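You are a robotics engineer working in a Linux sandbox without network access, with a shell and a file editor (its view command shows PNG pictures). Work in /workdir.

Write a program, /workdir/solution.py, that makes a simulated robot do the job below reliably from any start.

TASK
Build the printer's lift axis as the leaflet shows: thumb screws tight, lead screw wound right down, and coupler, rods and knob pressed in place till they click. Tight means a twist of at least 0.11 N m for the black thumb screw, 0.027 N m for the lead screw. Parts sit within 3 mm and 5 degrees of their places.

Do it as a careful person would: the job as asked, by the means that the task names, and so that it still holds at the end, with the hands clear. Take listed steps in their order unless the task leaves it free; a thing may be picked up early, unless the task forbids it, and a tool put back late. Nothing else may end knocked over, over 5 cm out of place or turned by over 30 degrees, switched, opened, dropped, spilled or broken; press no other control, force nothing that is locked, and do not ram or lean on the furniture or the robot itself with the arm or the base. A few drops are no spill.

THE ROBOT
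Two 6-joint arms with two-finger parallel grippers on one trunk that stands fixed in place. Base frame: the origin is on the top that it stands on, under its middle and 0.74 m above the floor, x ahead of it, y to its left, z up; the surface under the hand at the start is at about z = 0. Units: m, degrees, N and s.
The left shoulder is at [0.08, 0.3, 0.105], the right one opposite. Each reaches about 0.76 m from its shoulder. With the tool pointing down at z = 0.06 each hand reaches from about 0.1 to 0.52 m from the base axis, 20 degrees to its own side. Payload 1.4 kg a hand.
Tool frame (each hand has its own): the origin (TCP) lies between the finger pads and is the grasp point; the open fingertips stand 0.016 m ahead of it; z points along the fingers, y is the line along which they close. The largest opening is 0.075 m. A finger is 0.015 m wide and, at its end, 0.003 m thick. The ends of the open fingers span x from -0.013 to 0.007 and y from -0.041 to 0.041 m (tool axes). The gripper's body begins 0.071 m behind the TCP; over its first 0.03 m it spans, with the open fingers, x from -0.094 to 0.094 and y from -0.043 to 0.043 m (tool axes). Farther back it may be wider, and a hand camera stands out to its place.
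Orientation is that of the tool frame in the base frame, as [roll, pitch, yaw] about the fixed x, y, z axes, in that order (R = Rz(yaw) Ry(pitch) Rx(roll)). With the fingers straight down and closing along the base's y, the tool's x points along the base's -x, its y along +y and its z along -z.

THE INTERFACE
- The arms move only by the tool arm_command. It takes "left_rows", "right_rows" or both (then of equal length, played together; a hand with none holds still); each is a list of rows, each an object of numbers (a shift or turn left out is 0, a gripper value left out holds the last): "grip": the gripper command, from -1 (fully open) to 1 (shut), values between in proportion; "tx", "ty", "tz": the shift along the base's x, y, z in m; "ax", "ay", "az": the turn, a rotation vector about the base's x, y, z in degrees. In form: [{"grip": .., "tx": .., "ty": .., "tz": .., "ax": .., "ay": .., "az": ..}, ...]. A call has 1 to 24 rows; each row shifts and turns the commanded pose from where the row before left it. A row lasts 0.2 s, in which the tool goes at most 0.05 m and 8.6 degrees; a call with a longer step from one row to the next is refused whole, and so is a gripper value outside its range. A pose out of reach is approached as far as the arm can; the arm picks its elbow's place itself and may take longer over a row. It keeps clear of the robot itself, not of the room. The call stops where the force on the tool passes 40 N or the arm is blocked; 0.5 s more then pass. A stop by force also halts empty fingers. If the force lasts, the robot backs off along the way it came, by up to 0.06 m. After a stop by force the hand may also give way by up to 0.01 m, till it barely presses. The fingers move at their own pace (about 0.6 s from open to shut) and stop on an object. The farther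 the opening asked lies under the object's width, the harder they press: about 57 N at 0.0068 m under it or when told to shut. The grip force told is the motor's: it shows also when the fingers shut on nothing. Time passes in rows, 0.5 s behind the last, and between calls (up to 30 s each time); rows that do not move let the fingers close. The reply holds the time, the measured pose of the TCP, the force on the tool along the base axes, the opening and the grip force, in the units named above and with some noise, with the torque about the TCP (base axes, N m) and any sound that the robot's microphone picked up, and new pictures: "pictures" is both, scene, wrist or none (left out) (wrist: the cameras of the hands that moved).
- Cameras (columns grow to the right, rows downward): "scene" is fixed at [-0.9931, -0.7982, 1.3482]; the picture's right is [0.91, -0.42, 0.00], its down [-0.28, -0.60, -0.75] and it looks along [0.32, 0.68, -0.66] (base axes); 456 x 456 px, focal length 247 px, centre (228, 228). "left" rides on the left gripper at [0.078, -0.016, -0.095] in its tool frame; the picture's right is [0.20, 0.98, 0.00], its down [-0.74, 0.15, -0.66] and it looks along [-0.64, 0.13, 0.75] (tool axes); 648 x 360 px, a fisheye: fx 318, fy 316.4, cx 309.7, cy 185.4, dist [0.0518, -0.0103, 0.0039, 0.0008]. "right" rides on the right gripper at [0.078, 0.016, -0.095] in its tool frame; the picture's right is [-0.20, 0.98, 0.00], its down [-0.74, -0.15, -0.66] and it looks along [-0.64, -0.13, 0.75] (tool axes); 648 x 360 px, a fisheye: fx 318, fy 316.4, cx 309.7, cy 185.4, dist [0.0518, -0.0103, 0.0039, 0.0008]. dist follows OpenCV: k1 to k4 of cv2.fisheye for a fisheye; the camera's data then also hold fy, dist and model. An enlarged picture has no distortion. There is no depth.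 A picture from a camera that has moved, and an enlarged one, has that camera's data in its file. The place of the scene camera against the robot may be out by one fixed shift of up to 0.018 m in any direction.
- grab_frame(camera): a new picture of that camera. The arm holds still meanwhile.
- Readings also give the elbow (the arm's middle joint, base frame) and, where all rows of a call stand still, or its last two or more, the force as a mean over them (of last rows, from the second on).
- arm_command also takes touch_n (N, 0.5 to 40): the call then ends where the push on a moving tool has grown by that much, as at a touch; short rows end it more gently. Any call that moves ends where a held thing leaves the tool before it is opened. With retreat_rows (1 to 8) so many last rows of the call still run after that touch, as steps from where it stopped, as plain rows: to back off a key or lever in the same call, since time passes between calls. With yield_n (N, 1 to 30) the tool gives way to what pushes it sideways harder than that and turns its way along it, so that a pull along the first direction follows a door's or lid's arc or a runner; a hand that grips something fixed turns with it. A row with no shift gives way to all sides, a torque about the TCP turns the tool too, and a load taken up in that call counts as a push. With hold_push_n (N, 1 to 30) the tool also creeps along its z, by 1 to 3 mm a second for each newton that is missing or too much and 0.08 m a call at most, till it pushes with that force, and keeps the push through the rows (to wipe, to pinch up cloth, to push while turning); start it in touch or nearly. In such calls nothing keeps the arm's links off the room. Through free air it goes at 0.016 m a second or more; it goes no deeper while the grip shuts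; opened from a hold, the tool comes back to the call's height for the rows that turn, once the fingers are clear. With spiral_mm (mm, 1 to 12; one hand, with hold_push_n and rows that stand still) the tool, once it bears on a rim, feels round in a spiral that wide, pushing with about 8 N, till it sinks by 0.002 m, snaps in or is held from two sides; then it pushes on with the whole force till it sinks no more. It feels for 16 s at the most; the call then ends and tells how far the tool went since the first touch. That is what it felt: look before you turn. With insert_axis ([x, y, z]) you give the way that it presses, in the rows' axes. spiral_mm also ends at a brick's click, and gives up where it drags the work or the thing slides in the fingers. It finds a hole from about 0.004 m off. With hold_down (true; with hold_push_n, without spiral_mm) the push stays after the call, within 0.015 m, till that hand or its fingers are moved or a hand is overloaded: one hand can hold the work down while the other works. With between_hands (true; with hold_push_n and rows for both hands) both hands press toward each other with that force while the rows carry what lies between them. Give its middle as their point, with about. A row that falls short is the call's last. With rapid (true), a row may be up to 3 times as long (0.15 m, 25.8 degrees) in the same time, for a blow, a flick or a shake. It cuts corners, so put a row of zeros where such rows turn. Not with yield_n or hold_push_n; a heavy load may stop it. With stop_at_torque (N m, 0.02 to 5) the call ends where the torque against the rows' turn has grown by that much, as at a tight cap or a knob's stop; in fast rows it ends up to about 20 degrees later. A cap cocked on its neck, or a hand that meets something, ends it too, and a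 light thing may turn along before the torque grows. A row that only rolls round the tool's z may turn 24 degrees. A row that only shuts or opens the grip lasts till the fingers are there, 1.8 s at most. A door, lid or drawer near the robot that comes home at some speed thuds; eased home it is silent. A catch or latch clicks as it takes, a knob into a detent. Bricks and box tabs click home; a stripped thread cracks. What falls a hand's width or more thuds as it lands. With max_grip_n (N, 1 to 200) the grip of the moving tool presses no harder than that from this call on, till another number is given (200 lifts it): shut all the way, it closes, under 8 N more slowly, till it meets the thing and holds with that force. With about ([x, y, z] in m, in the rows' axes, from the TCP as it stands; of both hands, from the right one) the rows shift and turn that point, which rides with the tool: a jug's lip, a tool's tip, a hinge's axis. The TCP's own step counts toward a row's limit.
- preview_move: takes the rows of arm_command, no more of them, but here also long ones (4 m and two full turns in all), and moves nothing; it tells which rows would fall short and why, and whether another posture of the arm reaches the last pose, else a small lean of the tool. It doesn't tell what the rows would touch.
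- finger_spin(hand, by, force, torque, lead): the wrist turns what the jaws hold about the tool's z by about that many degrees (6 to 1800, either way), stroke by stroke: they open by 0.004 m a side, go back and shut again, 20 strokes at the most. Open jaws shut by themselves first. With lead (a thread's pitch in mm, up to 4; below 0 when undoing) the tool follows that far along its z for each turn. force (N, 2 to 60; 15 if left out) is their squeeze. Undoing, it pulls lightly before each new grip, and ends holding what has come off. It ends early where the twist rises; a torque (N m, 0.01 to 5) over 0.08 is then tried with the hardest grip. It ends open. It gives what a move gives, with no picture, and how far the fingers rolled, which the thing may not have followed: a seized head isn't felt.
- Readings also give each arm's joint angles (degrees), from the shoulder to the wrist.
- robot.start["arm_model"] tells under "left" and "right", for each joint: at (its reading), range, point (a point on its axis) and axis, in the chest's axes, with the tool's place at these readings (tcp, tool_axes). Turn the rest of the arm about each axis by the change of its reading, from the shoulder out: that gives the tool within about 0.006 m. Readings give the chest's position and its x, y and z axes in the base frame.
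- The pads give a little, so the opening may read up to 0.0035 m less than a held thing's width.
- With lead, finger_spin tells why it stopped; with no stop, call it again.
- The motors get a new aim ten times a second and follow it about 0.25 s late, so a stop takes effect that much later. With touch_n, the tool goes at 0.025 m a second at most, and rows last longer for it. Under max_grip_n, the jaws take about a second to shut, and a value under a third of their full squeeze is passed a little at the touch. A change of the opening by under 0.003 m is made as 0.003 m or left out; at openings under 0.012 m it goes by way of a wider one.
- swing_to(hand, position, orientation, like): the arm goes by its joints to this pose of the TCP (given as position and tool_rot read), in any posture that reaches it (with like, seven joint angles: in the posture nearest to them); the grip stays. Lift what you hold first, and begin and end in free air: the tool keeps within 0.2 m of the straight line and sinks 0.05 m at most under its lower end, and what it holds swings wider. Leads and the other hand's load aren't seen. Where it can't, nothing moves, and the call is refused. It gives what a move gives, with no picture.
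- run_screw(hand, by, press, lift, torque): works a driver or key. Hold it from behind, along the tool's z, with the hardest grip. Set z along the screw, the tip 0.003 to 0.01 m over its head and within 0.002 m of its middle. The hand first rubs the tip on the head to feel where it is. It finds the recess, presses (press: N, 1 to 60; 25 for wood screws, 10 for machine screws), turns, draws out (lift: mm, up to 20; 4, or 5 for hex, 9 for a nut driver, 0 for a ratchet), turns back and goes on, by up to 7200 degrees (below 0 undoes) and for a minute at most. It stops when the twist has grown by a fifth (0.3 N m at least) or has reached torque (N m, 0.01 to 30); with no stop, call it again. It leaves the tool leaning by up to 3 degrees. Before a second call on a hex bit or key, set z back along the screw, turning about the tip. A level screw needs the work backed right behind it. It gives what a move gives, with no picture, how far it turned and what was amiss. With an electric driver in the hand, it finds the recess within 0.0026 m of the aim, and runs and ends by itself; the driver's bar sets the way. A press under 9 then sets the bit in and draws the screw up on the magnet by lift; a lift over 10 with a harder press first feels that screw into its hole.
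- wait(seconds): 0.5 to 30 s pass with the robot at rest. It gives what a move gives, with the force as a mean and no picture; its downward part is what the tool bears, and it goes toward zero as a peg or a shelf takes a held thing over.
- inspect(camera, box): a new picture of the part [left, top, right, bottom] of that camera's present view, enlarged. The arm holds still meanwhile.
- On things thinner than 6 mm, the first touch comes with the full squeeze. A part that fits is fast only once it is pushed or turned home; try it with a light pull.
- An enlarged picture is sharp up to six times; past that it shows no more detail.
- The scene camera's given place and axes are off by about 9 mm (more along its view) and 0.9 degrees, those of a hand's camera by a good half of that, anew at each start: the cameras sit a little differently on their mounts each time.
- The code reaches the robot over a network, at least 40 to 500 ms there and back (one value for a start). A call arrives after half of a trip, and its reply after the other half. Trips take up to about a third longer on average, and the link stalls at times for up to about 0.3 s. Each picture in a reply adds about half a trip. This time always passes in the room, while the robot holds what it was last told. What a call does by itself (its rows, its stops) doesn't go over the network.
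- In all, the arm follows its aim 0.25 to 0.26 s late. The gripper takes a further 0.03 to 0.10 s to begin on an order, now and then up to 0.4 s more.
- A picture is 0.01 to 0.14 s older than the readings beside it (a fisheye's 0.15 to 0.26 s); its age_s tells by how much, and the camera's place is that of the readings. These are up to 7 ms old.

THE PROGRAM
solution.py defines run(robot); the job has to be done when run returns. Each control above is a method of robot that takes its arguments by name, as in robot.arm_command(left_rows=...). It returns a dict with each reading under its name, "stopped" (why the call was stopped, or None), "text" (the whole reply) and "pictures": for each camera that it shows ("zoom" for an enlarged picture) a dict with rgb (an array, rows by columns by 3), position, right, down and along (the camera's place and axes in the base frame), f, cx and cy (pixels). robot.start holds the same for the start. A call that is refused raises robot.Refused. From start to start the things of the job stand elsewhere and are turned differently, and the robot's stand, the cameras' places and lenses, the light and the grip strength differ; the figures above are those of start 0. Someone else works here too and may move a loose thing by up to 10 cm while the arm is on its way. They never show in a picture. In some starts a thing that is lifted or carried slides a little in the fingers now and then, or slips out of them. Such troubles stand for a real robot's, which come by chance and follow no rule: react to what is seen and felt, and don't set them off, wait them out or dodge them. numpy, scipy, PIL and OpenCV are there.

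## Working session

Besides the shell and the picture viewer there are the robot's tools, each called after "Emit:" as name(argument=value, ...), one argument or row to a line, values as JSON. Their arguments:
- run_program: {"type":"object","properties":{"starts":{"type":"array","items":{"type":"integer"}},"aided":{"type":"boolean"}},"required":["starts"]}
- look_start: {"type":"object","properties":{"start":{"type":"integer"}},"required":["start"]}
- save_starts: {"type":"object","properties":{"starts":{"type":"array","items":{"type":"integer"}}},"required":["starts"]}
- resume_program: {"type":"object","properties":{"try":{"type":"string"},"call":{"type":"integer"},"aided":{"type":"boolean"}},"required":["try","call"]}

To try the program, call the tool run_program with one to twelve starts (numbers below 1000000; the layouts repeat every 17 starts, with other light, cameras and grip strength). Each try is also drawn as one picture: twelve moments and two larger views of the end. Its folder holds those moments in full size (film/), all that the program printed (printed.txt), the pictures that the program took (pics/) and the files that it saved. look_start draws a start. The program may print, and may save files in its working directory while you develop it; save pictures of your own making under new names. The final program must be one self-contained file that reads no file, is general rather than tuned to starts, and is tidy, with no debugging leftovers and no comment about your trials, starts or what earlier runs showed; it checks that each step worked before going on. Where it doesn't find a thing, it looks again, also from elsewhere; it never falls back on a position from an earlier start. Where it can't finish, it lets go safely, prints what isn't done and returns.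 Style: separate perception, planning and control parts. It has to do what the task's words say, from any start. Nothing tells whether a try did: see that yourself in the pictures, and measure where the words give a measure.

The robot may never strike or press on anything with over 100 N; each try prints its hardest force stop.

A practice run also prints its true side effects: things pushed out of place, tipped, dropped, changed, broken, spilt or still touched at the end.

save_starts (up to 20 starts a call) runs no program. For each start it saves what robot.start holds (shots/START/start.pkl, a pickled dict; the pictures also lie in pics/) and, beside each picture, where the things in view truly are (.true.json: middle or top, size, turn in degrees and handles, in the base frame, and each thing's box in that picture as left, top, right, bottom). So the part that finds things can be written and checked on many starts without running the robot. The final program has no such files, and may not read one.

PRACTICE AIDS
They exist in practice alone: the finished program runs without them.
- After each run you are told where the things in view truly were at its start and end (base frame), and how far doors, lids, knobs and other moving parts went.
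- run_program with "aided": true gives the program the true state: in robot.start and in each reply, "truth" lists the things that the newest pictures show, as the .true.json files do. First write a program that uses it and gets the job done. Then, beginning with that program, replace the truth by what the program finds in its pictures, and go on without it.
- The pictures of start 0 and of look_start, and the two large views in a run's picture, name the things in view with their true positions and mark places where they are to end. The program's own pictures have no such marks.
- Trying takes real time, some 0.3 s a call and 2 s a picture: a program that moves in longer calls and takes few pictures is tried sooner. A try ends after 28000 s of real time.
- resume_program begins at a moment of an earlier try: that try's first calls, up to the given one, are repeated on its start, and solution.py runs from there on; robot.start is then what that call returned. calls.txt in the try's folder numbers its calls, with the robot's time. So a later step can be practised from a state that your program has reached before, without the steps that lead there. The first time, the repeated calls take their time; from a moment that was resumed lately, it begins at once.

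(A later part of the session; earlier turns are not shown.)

View /tmp/a.png

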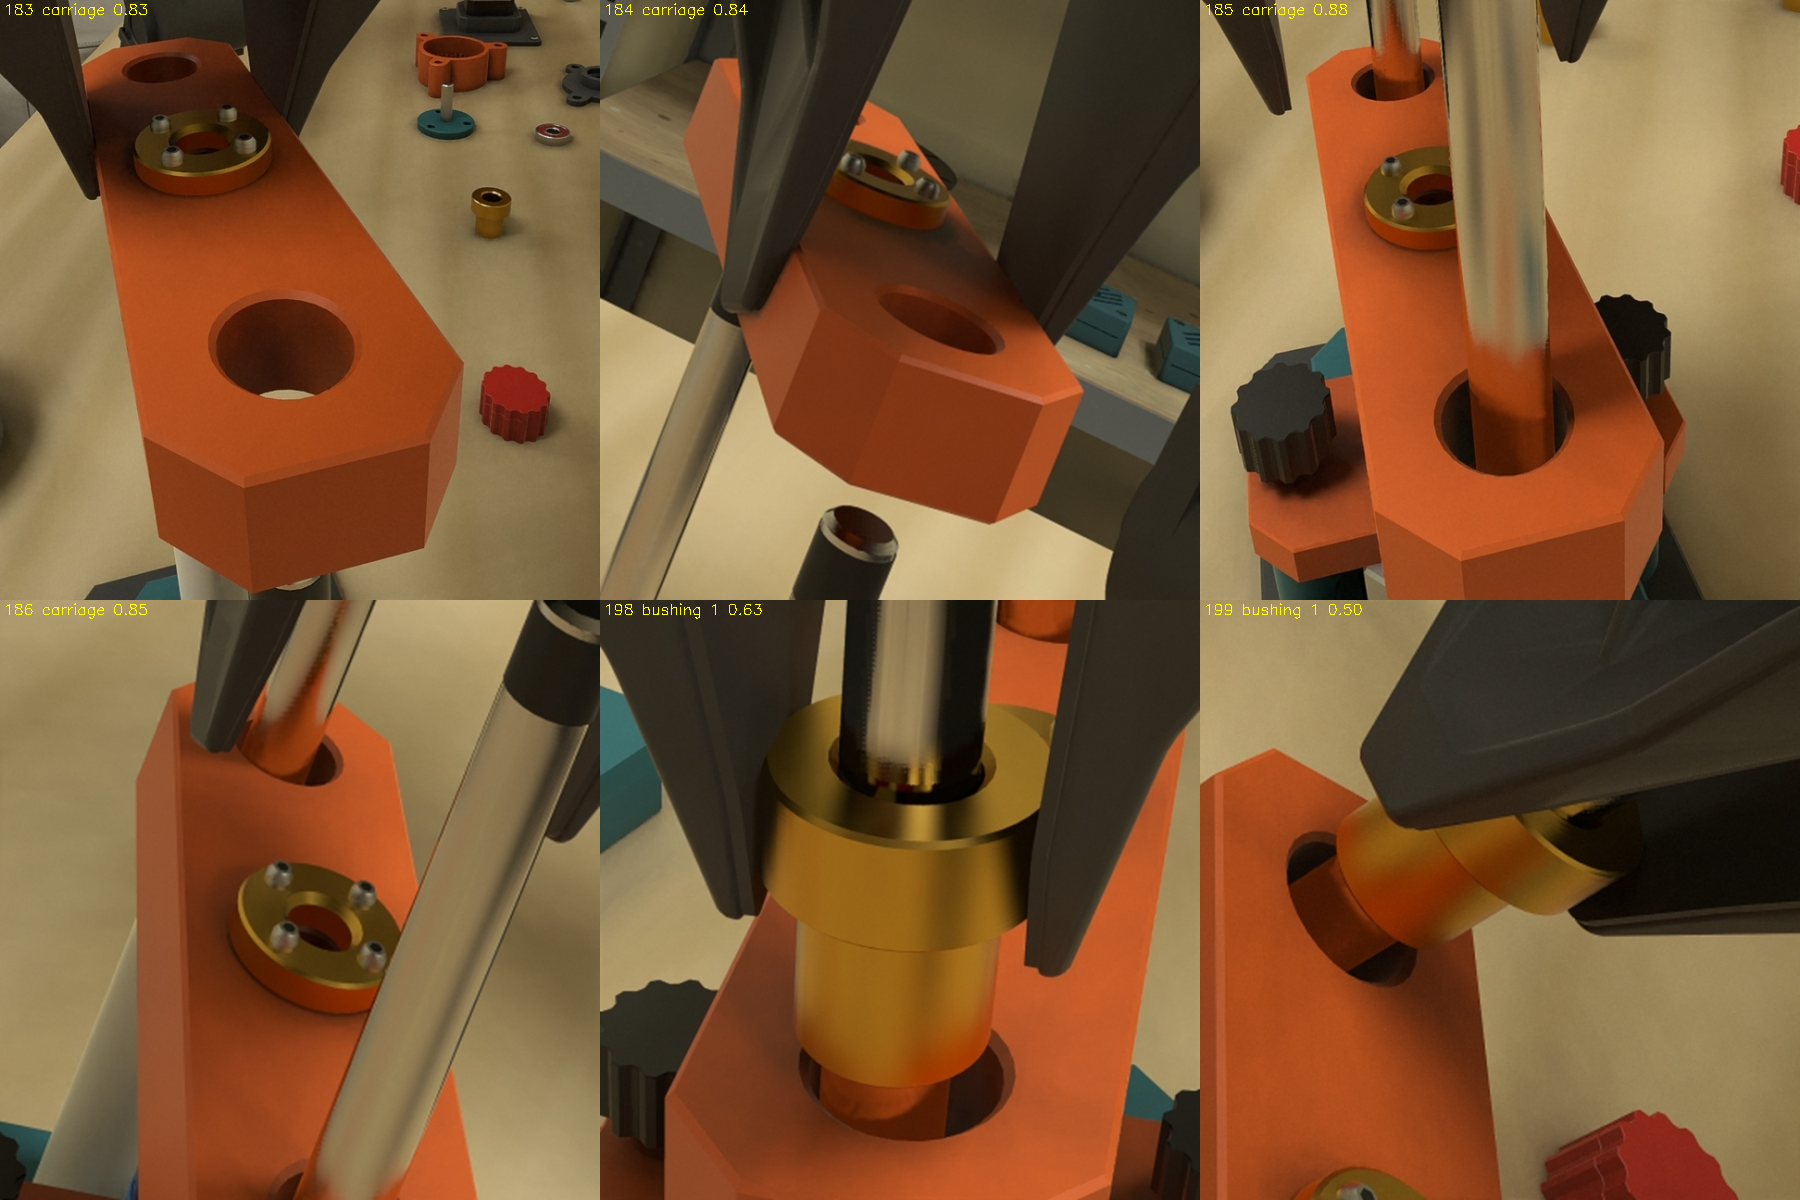

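```bash
cd /workdir/dev; cat src/f_eyes.py | sed -n 1,200p; cat src/e_belief.py
```

```text
def picture_pose(picture):
    axes = np.array([picture['right'], picture['down'], picture['along']], float).T
    return frame(Rotation.from_matrix(axes).as_matrix(), picture['position'])


def table_tint(rgb):
    """The tones of the table's wood under a camera's colour cast."""
    tones = tones_of(cv2.blur(rgb, (5, 5)))[::4, ::4].reshape(-1, 3)
    wood = (tones[:, 0] > 0.05) & (tones[:, 0] < 0.45) & (tones[:, 1] < -0.25) & (tones[:, 1] > -0.8) & (tones[:, 2] > 3.8)
    return np.median(tones[wood, :2], 0) if wood.sum() > 50 else np.array([0.22, -0.45])


# A finger's silhouette as its camera sees it: ends (x, y from the pad, z) in mm, side, samples.
FINGER_EDGES = [((4.9, 3.12, 15.1), (4.9, 7.54, -9.3), 1, 18), ((4.9, 7.54, -9.3), (4.9, 23.6, -47.7), 1, 26),
                ((4.9, 23.6, -47.7), (4.9, 23.4, -56.0), 1, 4), ((3.9, 0, 16.6), (-7.1, 0, 16.6), -1, 8),
                ((-7.1, 0, 16.6), (-36.4, 1.7, -14.4), -1, 22), ((-36.4, 1.7, -14.4), (-57.5, 3.0, -39.4), -1, 12)]


def finger_outline(opening, T):
    points, tangents, inside_first = [], [], []
    for side in (1, -1):
        for *ends, outward, count in FINGER_EDGES:
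            a, b = ((np.array(end) * MM + [0, opening / 2, 0]) * [1, side, 1] for end in ends)
            p, t = along_line(a, b, norm(b - a) / count)
            across = np.cross(apply(T, p), t @ T[:3, :3].T) @ T[:3, :3]
            points.append(p)
            tangents.append(t)
            inside_first.append(across[:, 1] * side * outward > 0)
    first = np.concatenate(inside_first)
    return Outline(np.vstack(points), np.vstack(tangents), np.where(first, 'dark', ''),
                   np.where(first, '', 'dark'), np.zeros(len(first)), np.ones(len(first)))


class Shot:
    """A wide picture with the readings of both arms at that time."""

    def __init__(self, hand, view, belief, link):
        self.hand, self.view = hand, view
        self.readings = {side: (belief.reading[side].copy(), belief.play[side].copy(), link.opening(side)) for side in HANDS}


def ring_strengths(view, face, radii):
    """How plain an edge runs round the middle of a flat face, at each of these radii."""
    around, across = np.radians(np.arange(0, 360, 6)), np.arange(-0.6, 0.61, 0.15) * MM
    radius = np.add.outer(radii, across).reshape(-1, 1)
    points = np.stack(np.broadcast_arrays(radius * np.cos(around), radius * np.sin(around), 0.0), -1)
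    light = np.log(view.sample(view.project(apply(face, points))) + 12).reshape(len(radii), len(across), -1, 3)
    return np.percentile(np.linalg.norm(light[:, 4:] - light[:, :-4], axis=-1).max(1), 40, axis=1)


def ripple_strengths(view, pose, heights, bodies):
    """How plain the ripple of the lead screw's thread is at these heights along it; NaN where it is hidden."""
    around = np.radians(heading(inverse(pose)[:3, 3]) + np.arange(-50, 51, 10))[:, None]
    points = apply(pose, np.stack(np.broadcast_arrays(3.8 * MM * np.cos(around), 3.8 * MM * np.sin(around), heights), -1))
    pixels, window = view.project(points), (int(round(RIPPLE / (heights[1] - heights[0]))), 1)
    wave = np.log(view.sample(pixels).mean(-1) + 10) * np.exp(2j * np.pi * heights / RIPPLE)
    strength = np.hypot(*(cv2.blur(cv2.blur(part, window), window) for part in (wave.real.copy(), wave.imag.copy())))
    seen = trace(bodies, unit(points.reshape(-1, 3)))[0].reshape(wave.shape) > np.linalg.norm(points, axis=-1) - 0.002
    seen = cv2.erode((seen & view.holds(pixels)).astype(np.uint8), np.ones((3, 2 * window[0])))
    return np.where(seen.sum(0) > 2, (strength * seen).sum(0) / np.maximum(seen.sum(0), 1), np.nan)


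LEAST_SAMPLES = 18


class Eyes:
    """Takes pictures with the hands' cameras and measures things in them."""

    def __init__(self, link, belief):
        self.link, self.belief = link, belief
        self.tint, self.lens = {}, {}
        for hand in HANDS:
            picture = link.robot.start['pictures'][hand]
            self.tint[hand] = table_tint(picture['rgb'])
            self.lens[hand] = View(picture, self.tint[hand])
            mount = inverse(link.read_pose(hand)) @ picture_pose(picture)
            belief.put(camera_of(hand), hand, mount, spread(4, 0.45))
            belief.constrain('base', hand, link.read_pose(hand), np.linalg.inv(spread(9, 90)))

    def wide(self, hand):
        return View(self.link.picture(hand), self.tint[hand])

    def shot(self, hand):
        return Shot(hand, self.wide(hand), self.belief, self.link)

    def close(self, hand, points):
        """An enlarged picture that holds these points of the camera's frame, or None."""
        lens = self.lens[hand]
        pixels = lens.project(points)
        low, high = pixels.min(0) - 4, pixels.max(0) + 4
        grow = np.maximum(0, np.maximum(54, 0.7 * (high - low).max()) - (high - low)) / 2
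        low, high = np.maximum(low - grow, 0), np.minimum(high + grow, [lens.width, lens.height])
        if (high - low).min() < 20 or (points[:, 2] < 0.02).all():
            return None
        return View(self.link.picture(hand, [int(v) for v in (*low, *high)]), self.tint[hand])

    def surroundings(self, hand, name):
        """The other parts near a part, and the fingers, in a camera's frame."""
        to_camera = inverse(self.belief.pose(camera_of(hand)))
        centre = apply(to_camera @ self.belief.pose(name), middle_of(name))
        reach = norm(np.subtract(*bounds(shape_of(name)))) / 2
        others = []
        for other in self.belief.parts():
            if other != name:
                T = to_camera @ self.belief.pose(other)
                at = apply(T, middle_of(other))
                apart = norm(at - unit(centre) * np.clip(at @ unit(centre), 0, norm(centre) + 0.1))
                if apart < reach + norm(np.subtract(*bounds(shape_of(other)))) / 2:
                    others.append((shape_of(other), T))
        return others, [(finger_bodies(self.link.opening(h)), to_camera @ self.belief.pose(h)) for h in HANDS]

    def outliner(self, hand, name):
        solids, around = shape_of(name), self.surroundings(hand, name)
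        spacing = np.clip(norm(np.subtract(*bounds(solids))) / 45, 0.001, 0.0035)
        return lambda T: visible_outline(solids, T, spacing, *around)

    def fit(self, hand, name, view, outline_at, least_support):
        guess, J, prior = self.belief.relative(camera_of(hand), name)
        prior = 1.004 * prior + spread(0.08, 0.06)
        fit = fit_edges(view, outline_at, guess, prior, roughness_of(name))
        twist = to_twist(inverse(guess) @ fit.pose)
        surprise = float(np.sqrt(twist @ np.linalg.solve(prior, twist)))
        if kind_of(name) == 'screw' and self.belief.parent[name] == 'base':
            least_support = max(least_support, 0.66)
        good = fit.support >= least_support and surprise < 7 if fit.samples >= LEAST_SAMPLES else None
        TRACE('fit', hand=hand, name=name, view=view, outline_at=outline_at, guess=guess, prior=prior, fit=fit, surprise=surprise, good=good)
        if good:
            cap = np.linalg.solve(np.eye(6) + fit.information @ (0.004 * prior), fit.information)
            self.belief.absorb(J, prior, twist, cap)
        return good

    def framed(self, hand, name, points=None):
        """An enlarged picture of the place where a part, or these points of it, should be."""
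        T, _, covariance = self.belief.relative(camera_of(hand), name)
        margin = min(0.04, 0.004 + 2 * np.sqrt(np.trace(covariance[:3, :3]) / 2))
        points = corners_of(shape_of(name)) if points is None else points
        return self.close(hand, (apply(T, points)[:, None] + margin * np.vstack([np.eye(3), -np.eye(3)])).reshape(-1, 3))

    def measure(self, hand, name, view=None, least_support=0.45):
        """Looks at a part where it should be; tells whether it is there, or None if that place is hidden."""
        outline_at, T = self.outliner(hand, name), self.belief.relative(camera_of(hand), name)[0]
        outline = outline_at(T)
        in_view = edge_motion(view or self.lens[hand], outline, T)[3]
        if in_view.sum() < LEAST_SAMPLES:
            return None
        view = view or self.framed(hand, name, outline.points[in_view])
        return view and self.fit(hand, name, view, outline_at, least_support)

    def track(self, hands, name, doubts):
        """Measures a part that may have moved by one of these growing amounts."""
        self.belief.loosen(name, doubts[0])
        results = [self.measure(hand, name) for hand in hands]
        if True in results or False not in results:
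            return True in results or None
        return any(self.hunt(hands, name, doubt) for doubt in doubts[1:])

    def hunt(self, hands, name, doubt):
        """Fits a part from many poses within a doubt, in all the cameras, and keeps the best."""
        before = self.belief.snapshot()
        self.belief.loosen(name, doubt)
        views = [(hand, self.framed(hand, name), self.outliner(hand, name)) for hand in hands]
        views = [view for view in views if view[1]]
        self.belief.go_back(before)
        sizes, axes = np.linalg.eigh(doubt)
        draws = np.random.default_rng(0).standard_normal((30, 6)) * np.linspace(0, 1.3, 30)[:, None] ** 0.5
        trials = []
        for draw, (hand, view, outline_at) in zip(draws, itertools.cycle(views)):
            pose = self.belief.relative(camera_of(hand), name)[0]
            fit = self.trial(hand, name, view, outline_at, from_twist(axes @ (np.sqrt(np.abs(sizes)) * draw)), doubt / 4)
            trials.append((fit.merit(), inverse(pose) @ fit.pose, hand))
        for merit, change, first in sorted(trials, key=lambda trial: -trial[0])[:3]:
            TRACE('hunt', name=name, merit=merit, change=(to_twist(change) * [1e3, 1e3, 1e3, 57.3, 57.3, 57.3]).round(1))
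            before = self.belief.snapshot()
            self.belief.reframe(name, change)
            self.belief.loosen(name, doubt / 4)
            results = [self.measure(hand, name, view, 0.5) for hand, view, _ in sorted(views, key=lambda view: view[0] != first)]
            if merit > 0.5 and True in results and (False not in results or merit > 0.65):
                return True
            self.belief.go_back(before)
        return False

    def trial(self, hand, name, view, outline_at, change, doubt):
        """Fits a part as if it stood changed from where the belief has it, and leaves the belief as it is."""
        pose, _, covariance = self.belief.relative(camera_of(hand), name)
        return fit_edges(view, outline_at, pose @ change, carried(inverse(change), covariance) + doubt, roughness_of(name))

    def identify(self, hand, name, rests, least_support):
        """Finds in which of some ways a part rests, where the belief holds only the spot under its heart."""
        spot, reach = self.belief.relative(camera_of(hand), name)[0], reach_of(name) + 0.008
        tallest = max(apply(rest, corners_of(shape_of(name)))[:, 2].max() for rest in rests)
        view = self.close(hand, apply(spot, np.array(list(itertools.product((-1, 1), (-1, 1), (0, 1)))) * [reach, reach, tallest]))
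        if view is None:
            return False
        outline_at = self.outliner(hand, name)
        trials = self.resting_trials(hand, name, view, outline_at, rests, [(0, 0)])
        if 0.2 < trials[0][0] < 0.85 and reach < 0.04:
            trials += self.resting_trials(hand, name, view, outline_at, rests, np.array([(9, 0), (-9, 0), (0, 9), (0, -9)]) * MM)
            trials.sort(key=lambda trial: -trial[0])


class Belief:
    """A Kalman filter over the arms' errors and the poses of the cameras and parts.

    Each frame rides on a parent: the base, a hand or another part. An arm moves as if its stand
    were a little off its place, and a joint's true angle is its reading plus an offset, a sag under
    weight, its play, and a rest that changes with posture.
    """

    JOINT_ERRORS = np.array([[1.5, 0.6, 0.6, 3.5, 3.5, 3.5], [0.0, 0.04, 0.06, 0.3, 0.4, 0.3],
                             [0.06, 0.03, 0.03, 0.05, 0.06, 0.06], [0.06, 0.04, 0.04, 0.07, 0.08, 0.1]])
    USUAL_ERRORS = np.array([np.zeros(6), [0.0, 0.06, 0.06, 0.45, 0.6, 0.2],
                             [-0.13, -0.02, -0.01, -0.02, -0.03, -0.05], np.zeros(6)])

    def __init__(self):
        self.covariance = np.zeros((0, 0))
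        self.slots, self.parent, self.local = {}, {}, {}
        self.errors, self.reading, self.play, self.load = {}, {}, {}, {}
        self.unlucky, self.shyness = {hand: [] for hand in HANDS}, 0.0
        for hand in HANDS:
            self.allot(hand, np.diag(self.JOINT_ERRORS.ravel() ** 2))
            self.errors[hand] = self.USUAL_ERRORS.copy()
            self.put(hand + ' stand', 'base', shift(*shoulder(hand)) @ turn(Y, -0.7), spread([16, 6, 6], [0.6, 0.7, 0.1]))
            self.play[hand], self.load[hand] = np.zeros(6), 0.0

    def allot(self, name, covariance):
        if name not in self.slots:
            size = len(self.covariance)
            self.slots[name] = slice(size, size + len(covariance))
            self.covariance = np.pad(self.covariance, (0, len(covariance)))
        slot = self.slots[name]
        self.covariance[slot, :] = self.covariance[:, slot] = 0
        self.covariance[slot, slot] = covariance

    def put(self, name, parent, pose, covariance):
        self.allot(name, covariance)
        self.parent[name], self.local[name] = parent, pose

    def loosen(self, name, covariance):
        self.covariance[self.slots[name], self.slots[name]] += covariance

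    def note_joints(self, hand, q, play=None):
        change = q - self.reading.get(hand, q)
        self.reading[hand] = q
        self.play[hand] = played(self.play[hand], change) if play is None else play
        kept = np.exp(-max(0.0, norm(change) - 0.2) / 60)
        rest = slice(self.slots[hand].stop - 6, self.slots[hand].stop)
        self.errors[hand][3] *= kept
        self.covariance[rest, :] *= kept
        self.covariance[:, rest] *= kept
        self.covariance[rest, rest] += (1 - kept ** 2) * np.diag(self.JOINT_ERRORS[3] ** 2)

    def factors(self, hand, q, play):
        ones = np.ones(np.shape(q))
        return np.stack([ones, gravity_torques(chain(hand, q), self.load[hand]), ones * play, ones], -2)

    def true_joints(self, hand):
        q = self.reading[hand]
        return q + (self.factors(hand, q, self.play[hand]) * self.errors[hand]).sum(-2)

    def readings_for(self, hand, q, play=0.0):
        """What the joints read when they truly stand at q."""
        near = q - self.errors[hand][0]
        return q - (self.factors(hand, near, play) * self.errors[hand]).sum(-2)

    def camera_then(self, hand, q, play):
        """Where a hand's camera stood at earlier readings, by all that is known now."""
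        true = q + (self.factors(hand, q, play) * self.errors[hand])[:3].sum(0)
        return self.frames(hand, true)[6] @ self.local[camera_of(hand)], self.links(hand, true)

    def stand(self, hand):
        """Carries the arm from its drawn place to its true one."""
        return self.local[hand + ' stand'] @ shift(*-shoulder(hand))

    def frames(self, hand, q):
        return self.stand(hand) @ chain(hand, q)

    def links(self, hand, q):
        """Frames of the arm's bodies, which lead from the drawn shoulder to the true tool."""
        tool = self.frames(hand, q)[..., 6, :, :]
        drawn = solve_joints(hand, tool)
        frames = chain(hand, np.where(np.isnan(drawn).any(-1, keepdims=True), q, drawn))
        frames[..., 6, :, :] = tool
        return frames

    def solve(self, hand, poses):
        return solve_joints(hand, inverse(self.stand(hand)) @ poses)

    def locate(self, name):
        """A frame's pose in the base frame, and how the filter's state moves it."""
        if name == 'base':
            return np.eye(4), np.zeros((6, len(self.covariance)))
        if name in HANDS:
            frames, J = self.frames(name, self.true_joints(name)), self.locate(name + ' stand')[1]
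            factors = np.radians(self.factors(name, self.reading[name], self.play[name]))
            J[:, self.slots[name]] = np.hstack([joint_twists(frames) * f for f in factors])
            return frames[6], J
        T, J = self.locate(self.parent[name])
        T = T @ self.local[name]
        J[:, self.slots[name]] += adjoint(T)
        return T, J

    def pose(self, name):
        if name == 'base':
            return np.eye(4)
        if name in HANDS:
            return self.frames(name, self.true_joints(name))[6]
        return self.pose(self.parent[name]) @ self.local[name]

    def relative(self, a, b):
        """The pose of b in a, with its Jacobian and covariance as a twist in b's axes."""
        (Ta, Ja), (Tb, Jb) = self.locate(a), self.locate(b)
        J = adjoint(inverse(Tb)) @ (Jb - Ja)
        return inverse(Ta) @ Tb, J, J @ self.covariance @ J.T

    def reframe(self, name, change):
        """Moves a frame by a known change in its own axes."""
        self.local[name], slot, carry = self.local[name] @ change, self.slots[name], adjoint(inverse(change))
        self.covariance[slot, :] = carry @ self.covariance[slot, :]
        self.covariance[:, slot] = self.covariance[:, slot] @ carry.T

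    def snapshot(self):
        return copy.deepcopy(vars(self))

    def go_back(self, snapshot):
        vars(self).update(snapshot)

    def forget(self, name):
        self.parent.pop(name, None)
        self.local.pop(name, None)

    def parts(self):
        return [name for name in self.local if kind_of(name) in SHAPES]

    def held_by(self, hand):
        return next((name for name in self.parts() if self.parent[name] == hand), None)

    def hang(self, name, parent):
        """From now on the frame rides on another parent."""
        self.local[name], J, _ = self.relative(parent, name)
        self.parent[name] = parent
        change = np.eye(len(self.covariance))
        change[self.slots[name]] = J
        self.covariance = change @ self.covariance @ change.T

    def absorb(self, J, prior, twist, information):
        """Takes in a relative pose that evidence has moved by twist from a prior of that spread."""
        cross = self.covariance @ J.T
        step = cross @ np.linalg.solve(prior, twist)
        self.covariance -= cross @ np.linalg.solve(np.eye(6) + information @ prior, information) @ cross.T
        self.covariance = (self.covariance + self.covariance.T) / 2
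        for name, slot in self.slots.items():
            if name in HANDS:
                self.errors[name] = self.errors[name] + step[slot].reshape(4, 6)
            elif name in self.local:
                self.local[name] = self.local[name] @ from_twist(step[slot])

    def constrain(self, a, b, pose, information):
        """Takes in that b stands at this pose in a."""
        T, J, prior = self.relative(a, b)
        prior = prior + spread(0.01, 0.01)
        gain = prior @ np.linalg.solve(np.eye(6) + information @ prior, information)
        self.absorb(J, prior, gain @ to_twist(inverse(T) @ pose), information)


def played(play, change):
    """Where the links lie within their play, from -1 to 1, after the motors turn by change."""
    return np.clip(play + np.sign(change) * np.maximum(np.abs(change) - 0.05, 0) / 0.15, -1, 1)
```

```bash
cd /workdir/dev; cat src/j_find.py; sed -n 200,312p src/f_eyes.py
```

```text
# The parts that lie loose on the table, the larger ones first, and where the stand has a hole to fit each of the others.
LOOSE = ('stand', 'carriage', 'top block', 'strap', 'motor', 'knob', 'coupler', 'bushing 1', 'bushing 2', 'sleeve 1', 'sleeve 2')
RACKED = {'rod 1': seat_at(84, 0, 5), 'rod 2': seat_at(42, 0, 5), 'lead screw': seat_at(0, 0, 5),
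          'screw 1': seat_at(-42, 0, 9.8), 'screw 2': seat_at(-84, 0, 9.8)}
LOOSE_IN_HOLE = spread([0.4, 0.4, 0.6], [1.3, 1.3, 0.01])
SEATED_DOUBTS = [spread(0.01, 0.01), spread([1.5, 1.5, 8], [3, 3, 4])]


class Finder:
    """Finds the parts: roughly in wide pictures from several places, then exactly in a close one."""

    def __init__(self, hands):
        self.hands, self.belief, self.eyes, self.planner = hands, hands.belief, hands.eyes, hands.planner
        self.sightings, self.disturbed = {hand: [] for hand in HANDS}, set()

    def survey(self):
        """Learns the arms' errors, the places of all parts, and what else stands on the table."""
        for hand in HANDS:
            self.hands.rise(hand)
        shots = self.look_round()
        if 'foot' not in self.belief.local:
            shots += self.look_round(-12)
        if 'foot' not in self.belief.local:
            raise Setback('the foot is not to be seen')
        for hand in HANDS:
            self.calibrate(hand, 4)
        table = TableMap(self.belief, shots, known=['foot'])
        for name in LOOSE:
            for pose in self.candidates(table, name)[:1]:
                self.belief.put(name, 'base', pose, spread(5, 5))
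        tall = [Block(self.belief.pose(name), (0.11, 0.022, 0.18)) for name in self.belief.parts() if name == 'stand']
        self.planner.clutter = [Clutter(TableMap(self.belief, shots, known=self.belief.parts())), *tall]
        for hand in HANDS:
            self.calibrate(hand, 8)
        table = TableMap(self.belief, shots, known=['foot'])
        for name in sorted(set(LOOSE) & set(self.belief.parts()), key=lambda name: -self.belief.pose(name)[1, 3]):
            self.find_among(name, self.candidates(table, name, self.belief.pose(name)[:3, 3]))
        self.empty_stand()
        for again in (False, True):
            if again and not set(SEATS) <= set(self.belief.local):
                shots = self.look_round()
                table = TableMap(self.belief, shots, known=['foot'])
            for name in SEATS:
                if name not in self.belief.local:
                    self.find_among(name, self.candidates(table, name))
        self.planner.clutter = [Clutter(TableMap(self.belief, shots, known=self.belief.parts()))]
        TRACE('survey', shots=shots)

    def look_round(self, turned=0):
        """Wide pictures of the whole table from high above it."""
        shots = []
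        for hand in HANDS[::-1]:
            self.hands.park(OTHER[hand])
            if not self.sightings[hand]:
                self.eyes.measure_fingers(hand)
            for posture in SURVEY_POSTURES:
                self.hands.assume(hand, posture + [turned, 0, 0, 0, 0, 0])
                shots.append(self.eyes.shot(hand))
                if len(self.sightings[hand]) < 8:
                    self.sight_foot(hand, shots[-1].view)
        return shots

    def sight_foot(self, hand, view=None):
        if self.sightings[hand]:
            seen = self.eyes.measure(hand, 'foot', least_support=0.55)
        else:
            seen = self.eyes.spot_foot(hand, view or self.eyes.wide(hand))
        if seen:
            self.sightings[hand].append(self.belief.true_joints(hand))

    def calibrate(self, hand, count):
        """Looks at the foot from postures unlike those so far, till it has been seen so often."""
        target, tried = apply(self.belief.pose('foot'), 0.02 * Z), list(self.sightings[hand])
        while len(self.sightings[hand]) < count and len(tried) < count + 6:
            self.hands.park(OTHER[hand])
            q, cost = self.planner.lookouts(hand, target, (0.2, 0.26, 0.32, 0.39, 0.46), (40, 52, 64, 76), berth=0.0295)
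            if not self.hands.take_post(hand, q, cost - (cdist(q, tried).min(1) / 25 if tried else 0)):
                break
            tried.append(self.belief.true_joints(hand))
            self.sight_foot(hand)

    def rests(self, name):
        """The ways a part may lie: one with flat sides lies as it was laid out till it has gone missing."""
        return resting_poses(name)[:1 if symmetry_of(name) and name not in self.disturbed else None]

    def candidates(self, table, name, near=None, least_merit=0.22):
        """Poses at which the map suggests a part and nothing else is known; parts lie near their kit's foot or stand."""
        racked = name in RACKED and 'stand' in self.belief.local
        if near is None:
            near = (self.belief.pose('stand') @ RACKED[name] if racked else self.belief.pose('foot'))[:3, 3]
        blocks, found = TRUNK + self.planner.parts(name), []
        for merit, pose in table.candidates(name, self.rests(name), least_merit):
            heart = apply(pose, heart_of(name))
            if min(block.distance(np.array([[*heart[:2], block.pose[2, 3]]]))[0] for block in blocks) > 0.004:
                found.append(((1.5 if racked else 0.5) * norm(heart - near) - merit, pose))
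        return [pose for _, pose in sorted(found, key=lambda candidate: candidate[0])]

    def find_among(self, name, poses):
        """Looks closely at the likeliest of some poses, each from up to two places; true when the part is found."""
        for pose in poses[:3]:
            heart, tried = apply(pose, heart_of(name)), []
            for _ in range(2):
                self.belief.put(name, 'base', pose, spread(5, 5))
                hand = self.view_of(heart, tried, (0.17, 0.21, 0.26, 0.32) if reach_of(name) < 0.1 else (0.28, 0.34))
                if hand and (self.recognise(hand, name, pose) or self.glance(hand, name, heart)):
                    return True
        self.belief.forget(name)
        return False

    def recognise(self, hand, name, pose):
        """Makes sure of a part that is thought to lie at about this pose in a camera's view."""
        yaw = yaw_of(pose) if symmetry_of(name) and lean_of(pose) < 1 else 0.0
        self.belief.put(name, 'base', on_table(*apply(pose, heart_of(name))[:2], yaw), spread([5, 5, 0.3], 0.05))
        before = self.belief.snapshot()
        if self.eyes.identify(hand, name, self.rests(name), 0.72 if kind_of(name) == 'screw' else 0.55):
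            if name not in ('coupler', 'lead screw') or self.tell_ends(name):
                return True
        else:
            self.belief.go_back(before)
        self.belief.forget(name)
        return False

    def glance(self, hand, name, near):
        """Looks round a spot for a part that has rolled or been pushed away from it."""
        table = TableMap(self.belief, [self.eyes.shot(hand)], known=self.belief.parts())
        poses = [pose for pose in self.candidates(table, name, near, 0.4) if 0.008 < norm(apply(pose, heart_of(name)) - near) < 0.2]
        return any(self.recognise(hand, name, pose) for pose in poses[:2])

    def tell_ends(self, name):
        """Tells a coupler's ends apart by its bores and a lead screw's by its thread; true once that is done."""
        tried = []
        for _ in range(3):
            pose = self.belief.pose(name)
            hand = self.view_of(apply(pose, heart_of(name)), tried, (0.15, 0.19, 0.24, 0.3), (22, 32, 42, 54, 70),
                                pose[:3, 2] if name == 'coupler' else None)
            if hand and self.eyes.track([hand], name, resting_doubts(name, pose)):
                as_thought = self.eyes.read_bore(hand, name) if name == 'coupler' else self.eyes.thread_is_low(hand, name)
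                if as_thought is False:
                    self.belief.reframe(name, end_for_end(name))
                if as_thought is not None:
                    return True
        return False

    def view_of(self, target, tried, distances, elevations=(42, 54, 66), along=None):
        """Points the handier camera at a spot from a place not yet tried; gives its hand."""
        for hand in sorted(HANDS, key=lambda hand: norm(target - shoulder(hand))):
            self.hands.park(OTHER[hand])
            q, cost = self.planner.lookouts(hand, target, distances, elevations, tried=tried, along=along)
            if self.hands.take_post(hand, q, cost):
                tried.append(self.belief.pose(camera_of(hand))[:3, 3])
                return hand
        return None

    def empty_stand(self):
        """Finds which parts stand in the stand's holes."""
        if 'stand' not in self.belief.local:
            return
        tried, unsure = [], list(RACKED)
        for _ in range(3):
            hand = self.view_of(apply(self.belief.pose('stand'), 0.1 * Z), tried, (0.28, 0.33, 0.38), (26, 34, 42),
                                self.belief.pose('stand')[:3, 1])
            stand = hand and self.belief.relative(camera_of(hand), 'stand')[0]
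            view = hand and self.eyes.close(hand, apply(stand, list(itertools.product((-0.115, 0.115), (-0.025, 0.025), (0, 0.18)))))
            if not view or not self.eyes.measure(hand, 'stand', view):
                continue
            if len(unsure) == len(RACKED):
                self.eyes.orient_stand(hand, view, [RACKED['rod 1'], RACKED['rod 2']])
            for name in list(unsure):
                self.belief.put(name, 'stand', RACKED[name], LOOSE_IN_HOLE)
                seen = self.eyes.measure(hand, name, view)
                if not seen:
                    self.belief.forget(name)
                if seen or seen is False and kind_of(name) == 'screw':
                    unsure.remove(name)
            if not unsure:
                break

    def sight(self, name, doubts=None):
        """Looks at a part where it should be, from up to three places; gives the hand that saw it, or None."""
        tried, denied = [], 0
        distances = (0.17, 0.21, 0.26, 0.32) if reach_of(name) < 0.08 else (0.26, 0.32, 0.38)
        while len(tried) < 3 and denied < 2:
            pose = self.belief.pose(name)
            hand = self.view_of(apply(pose, heart_of(name)), tried, distances, (22, 34, 46, 58))
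            if not hand:
                break
            if self.belief.parent[name] != 'base':
                self.eyes.track([hand], self.belief.parent[name], resting_doubts('foot', np.eye(4)))
            seen = self.eyes.track([hand], name, doubts or resting_doubts(name, pose))
            if seen:
                return hand
            denied += seen is False
        return None

    def gauge(self, name, cameras):
        """Measures how high the lead screw stands by the end of its thread; true once that is done."""
        tried = []
        for attempt in range(4):
            if attempt:
                cameras = [self.view_of(apply(self.belief.pose(name), THREAD_END * Z), tried, (0.18, 0.23, 0.29), (12, 22, 34))]
            for hand in filter(None, cameras):
                rise = self.eyes.thread_rise(hand, name) if self.eyes.measure(hand, name) else None
                if rise is not None:
                    self.belief.reframe(name, shift(z=rise))
                    return True
        return False

    def refind(self, name):
        """Finds a part that was missed: where it was, with what it stands in, or elsewhere."""
        parent = self.belief.parent.get(name)
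        if parent in ('foot', 'stand') and not self.sight(parent):
            self.search(parent)
        fell = parent == 'base' and apply(self.belief.pose(name), corners_of(shape_of(name)))[:, 2].min() > 0.008
        if not parent or fell or not self.sight(name, SEATED_DOUBTS if parent == 'foot' else None):
            self.search(name)

    def search(self, name):
        """Finds a part anew, and with it the parts that it carries."""
        self.disturbed.add(name)
        if name not in self.belief.local:
            return self.scour(name, None, 0.065)
        last = self.belief.pose(name)
        riders = {rider: self.belief.local[rider] for rider in self.belief.parts() if self.belief.parent[rider] == name}
        tallest = max([0.065] + [apply(pose, top_of(rider))[2] for rider, pose in riders.items()])
        for part in (name, *riders):
            self.belief.forget(part)
        try:
            self.scour(name, apply(last, heart_of(name)) * [1, 1, 0], tallest)
        finally:
            if name in ('foot', 'stand'):
                if name not in self.belief.local:
                    self.belief.put(name, 'base', last, resting_doubts(name, last)[1])
                self.belief.reframe(name, turn(Z, 180 * (self.belief.pose(name)[:3, 0] @ last[:3, 0] < 0)))
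            for rider, pose in riders.items():
                self.belief.put(rider, name, pose, LOOSE_IN_HOLE)

    def scour(self, name, last, height):
        """Searches round the place where a part was last, then the whole table; the arms stay above its height."""
        clutter = self.planner.clutter
        try:
            for everywhere in (False, False, True) if last is not None else (True,):
                keep_off = [] if last is None else [Block(shift(*last), (*[0.12 + reach_of(name)] * 2, height), True)]
                if everywhere:
                    self.planner.clutter = clutter + keep_off + [Block(shift(0.3, 0, 0), (1, 1, 0.065))]
                    shots = self.look_round()
                else:
                    self.planner.clutter, shots, tried = clutter + keep_off, [], []
                    for _ in range(3):
                        hand = self.view_of(last, tried, (0.28, 0.33, 0.4), (50, 62, 74))
                        shots += [self.eyes.shot(hand)] if hand else []
                self.planner.clutter = clutter + keep_off * (height > 0.07)
                poses = self.candidates(TableMap(self.belief, shots, known=self.belief.parts()), name, last) if shots else []
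                taken = lambda pose: clutter[0].distance(apply(pose, heart_of(name))[None] * [1, 1, 0])[0] <= 0
                if self.find_among(name, [pose for pose in poses if last is None or not taken(pose)]):
                    if last is None:
                        clutter[0].erase(blocks_of(name, self.belief.pose(name)), 0.02)
                    return
        finally:
            self.planner.clutter = clutter
        raise Setback(f'the {name} is not to be found')
            trials.sort(key=lambda trial: -trial[0])
        if 0.2 < trials[0][0] < 0.65 and len(rests) > 1:
            trials += self.leaning_trials(hand, name, view, outline_at, [change for _, change, _ in trials[:5]])
        TRACE('identify', name=name, merits=sorted([(round(t[0], 2), round(lean_of(t[1])), round(yaw_of(t[1]))) for t in trials])[::-1][:4])
        _, change, doubt = max(trials, key=lambda trial: trial[0])
        self.belief.reframe(name, change)
        self.belief.loosen(name, doubt)
        return self.measure(hand, name, view=view, least_support=least_support)

    def resting_trials(self, hand, name, view, outline_at, rests, offsets):
        """Fits of a part in these ways of resting, begun so far from its spot: merit, pose and doubt, best first."""
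        spot, trials = self.belief.relative(camera_of(hand), name)[0], []
        for rest, offset in itertools.product(rests, offsets):
            yaws = yaws_of(name, rest, 30)
            doubt = carried(inverse(rest), spread(0.1, [0.1, 0.1, 13 if len(yaws) > 1 else 0.1]))
            doubt += spread(0.1, [0.1, 2 * is_lying(rest) + 0.1, 0.1], heart_of(name))
            for yaw in yaws:
                fit = self.trial(hand, name, view, outline_at, on_table(*offset, yaw) @ rest, doubt)
                found = inverse(spot) @ fit.pose
                place = apply(found, heart_of(name))[:2] * any(offset)
                turned = yaw_of(found @ inverse(rest)) if len(yaws) > 1 else 0.0
                trials.append((fit.merit() - 0.06 * (lean_of(rest) > 150), on_table(*place, turned) @ rest, doubt / 3))
        return sorted(trials, key=lambda trial: -trial[0])

    def leaning_trials(self, hand, name, view, outline_at, changes):
        """Fits of a part that may be propped up on something, near these ways of resting."""
        spot, heart, trials = self.belief.relative(camera_of(hand), name)[0], shift(*heart_of(name)), []
        for change, tip in itertools.product(changes, ((X, 14), (X, -14), (Y, 14), (Y, -14))):
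            guess = shift(z=0.004) @ change @ heart @ frame(change[:3, :3].T @ turn(*tip)[:3, :3] @ change[:3, :3]) @ inverse(heart)
            fit = self.trial(hand, name, view, outline_at, guess, spread(3, 8, heart_of(name)))
            if fit.merit() > 0.62:
                trials.append((fit.merit() - 0.12, inverse(spot) @ fit.pose, spread(2, 3, heart_of(name))))
        return trials

    def orient_stand(self, hand, view, holes):
        """Turns the stand in the belief so that its wide holes lie at the end where the rods are."""
        stand, fingers = self.belief.relative(camera_of(hand), 'stand')[0], self.surroundings(hand, 'stand')[1]
        outline_at = lambda T: visible_outline(shape_of('rod'), T, 0.003, [(shape_of('stand'), stand)], fingers)
        ways = [np.eye(4), turn(Z, 180)]
        fits = [[fit_edges(view, outline_at, stand @ way @ hole, LOOSE_IN_HOLE) for hole in holes] for way in ways]
        TRACE('orient', merits=[[(round(fit.support, 2), fit.samples) for fit in these] for these in fits])
        self.belief.reframe('stand', ways[int(np.argmax([sum((fit.support - 0.35) * fit.samples for fit in these) for these in fits]))])

    def read_bore(self, hand, name):
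        """Looks into an end of the coupler: whether its wide bore is at the upper end of its frame; None if unclear."""
        pose, length = self.belief.relative(camera_of(hand), name)[0], top_of(name)[2]
        eye = inverse(pose)[:3, 3]
        face = pose @ shift(z=length * (eye[2] > 0))
        view = abs(unit(inverse(face)[:3, 3])[2]) > 0.3 and self.framed(hand, name)
        if not view:
            return None
        narrow, wide = ring_strengths(view, face, np.array([3.5, 5.0]) * MM)
        TRACE('bore', narrow=narrow, wide=wide, angle=angle_between(inverse(face)[:3, 3], Z))
        if max(narrow, wide) < 0.17 or 0.45 < wide / narrow < 0.8:
            return None
        return bool((wide > 0.6 * narrow) == (eye[2] > 0))

    def read_thread(self, hand, name, heights):
        """The strength of the thread's ripple at heights along the lead screw, or None."""
        view, (others, fingers) = self.framed(hand, name, np.outer(heights[::50], Z)), self.surroundings(hand, name)
        return view and ripple_strengths(view, self.belief.relative(camera_of(hand), name)[0], heights, others + fingers)

    def thread_rise(self, hand, name):
        """How much higher the lead screw's thread ends than the belief has it; None if that can't be seen."""
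        rises = np.arange(-0.016, 0.04, 0.0001)
        strength = self.read_thread(hand, name, THREAD_END + rises)
        if strength is None or np.isfinite(strength).sum() < 200:
            return None
        level = 0.4 * np.nanpercentile(strength, 88)
        end = int(np.cumsum(np.nan_to_num(np.clip(strength / level - 1, -1, 1))).argmax())
        below, above = strength[max(0, end - 60):end - 10], strength[end + 15:end + 65]
        TRACE('thread', rise=rises[end] * 1e3, level=level, below=below.mean(), above=above.mean())
        return rises[end] if len(below) == len(above) == 50 and below.mean() > 3 * above.mean() else None

    def thread_is_low(self, hand, name):
        """Whether the lead screw's thread lies at the lower end of its frame; None if unclear."""
        strength = self.read_thread(hand, name, np.arange(0, top_of(name)[2], 0.0001))
        low, high = (np.nan, np.nan) if strength is None else (strength[50:350].mean(), strength[-350:-50].mean())
        return bool(low > high) if max(low, high) > 2.5 * min(low, high) else None

    def teal_patches(self, hand, view):
        """Rays to the teal patches of a wide picture that are as large as the foot, largest first."""
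        teal = likeness('teal', view.tones(cv2.blur(view.smooth, (3, 3)))) > 0.5
        _, _, stats, centres = cv2.connectedComponentsWithStats(teal.astype(np.uint8))
        camera, rays = self.belief.pose(camera_of(hand)), view.rays(centres[1:])
        falling = -rays @ camera[2, :3]
        distances = (camera[2, 3] - 0.02) / np.maximum(falling, 1e-3)
        areas = stats[1:, 4] * (distances / view.focal[0]) ** 2 * (falling > 0.5)
        return [rays[i] * distances[i] for i in np.argsort(-areas)[:2] if 0.003 < areas[i] < 0.02]

    def spot_foot(self, hand, view):
        """Finds the foot in a wide picture while the arm's errors are not yet known."""
        camera = camera_of(hand)
        for patch in self.teal_patches(hand, view):
            before, new = self.belief.snapshot(), 'foot' not in self.belief.local
            if new:
                self.belief.put('foot', 'base', shift(*apply(self.belief.pose(camera), patch)[:2]), spread([80, 80, 0.1], 0.05))
            T = self.belief.relative(camera, 'foot')[0]
            sight, miss = unit(patch @ T[:3, :3]), unit(patch) * norm(apply(T, 0.02 * Z)) - apply(T, 0.02 * Z)
            if norm(miss) < 0.09:
                across = np.zeros((6, 6))
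                across[:3, :3] = (np.eye(3) - np.outer(sight, sight)) / 0.005 ** 2
                self.belief.constrain(camera, 'foot', moved(T, miss), across)
                if self.identify(hand, 'foot', [np.eye(4)], 0.62) if new else self.measure(hand, 'foot', least_support=0.62):
                    return True
            self.belief.go_back(before)
        return False

    def measure_fingers(self, hand):
        opening = self.link.opening(hand)
        T = inverse(self.belief.local[camera_of(hand)])
        view = self.close(hand, apply(T, finger_outline(opening, T).points * [1, 1.15, 1] + [0, 0, 0.006]))
        return self.fit(hand, hand, view, lambda T: finger_outline(opening, T), 0.5)
```

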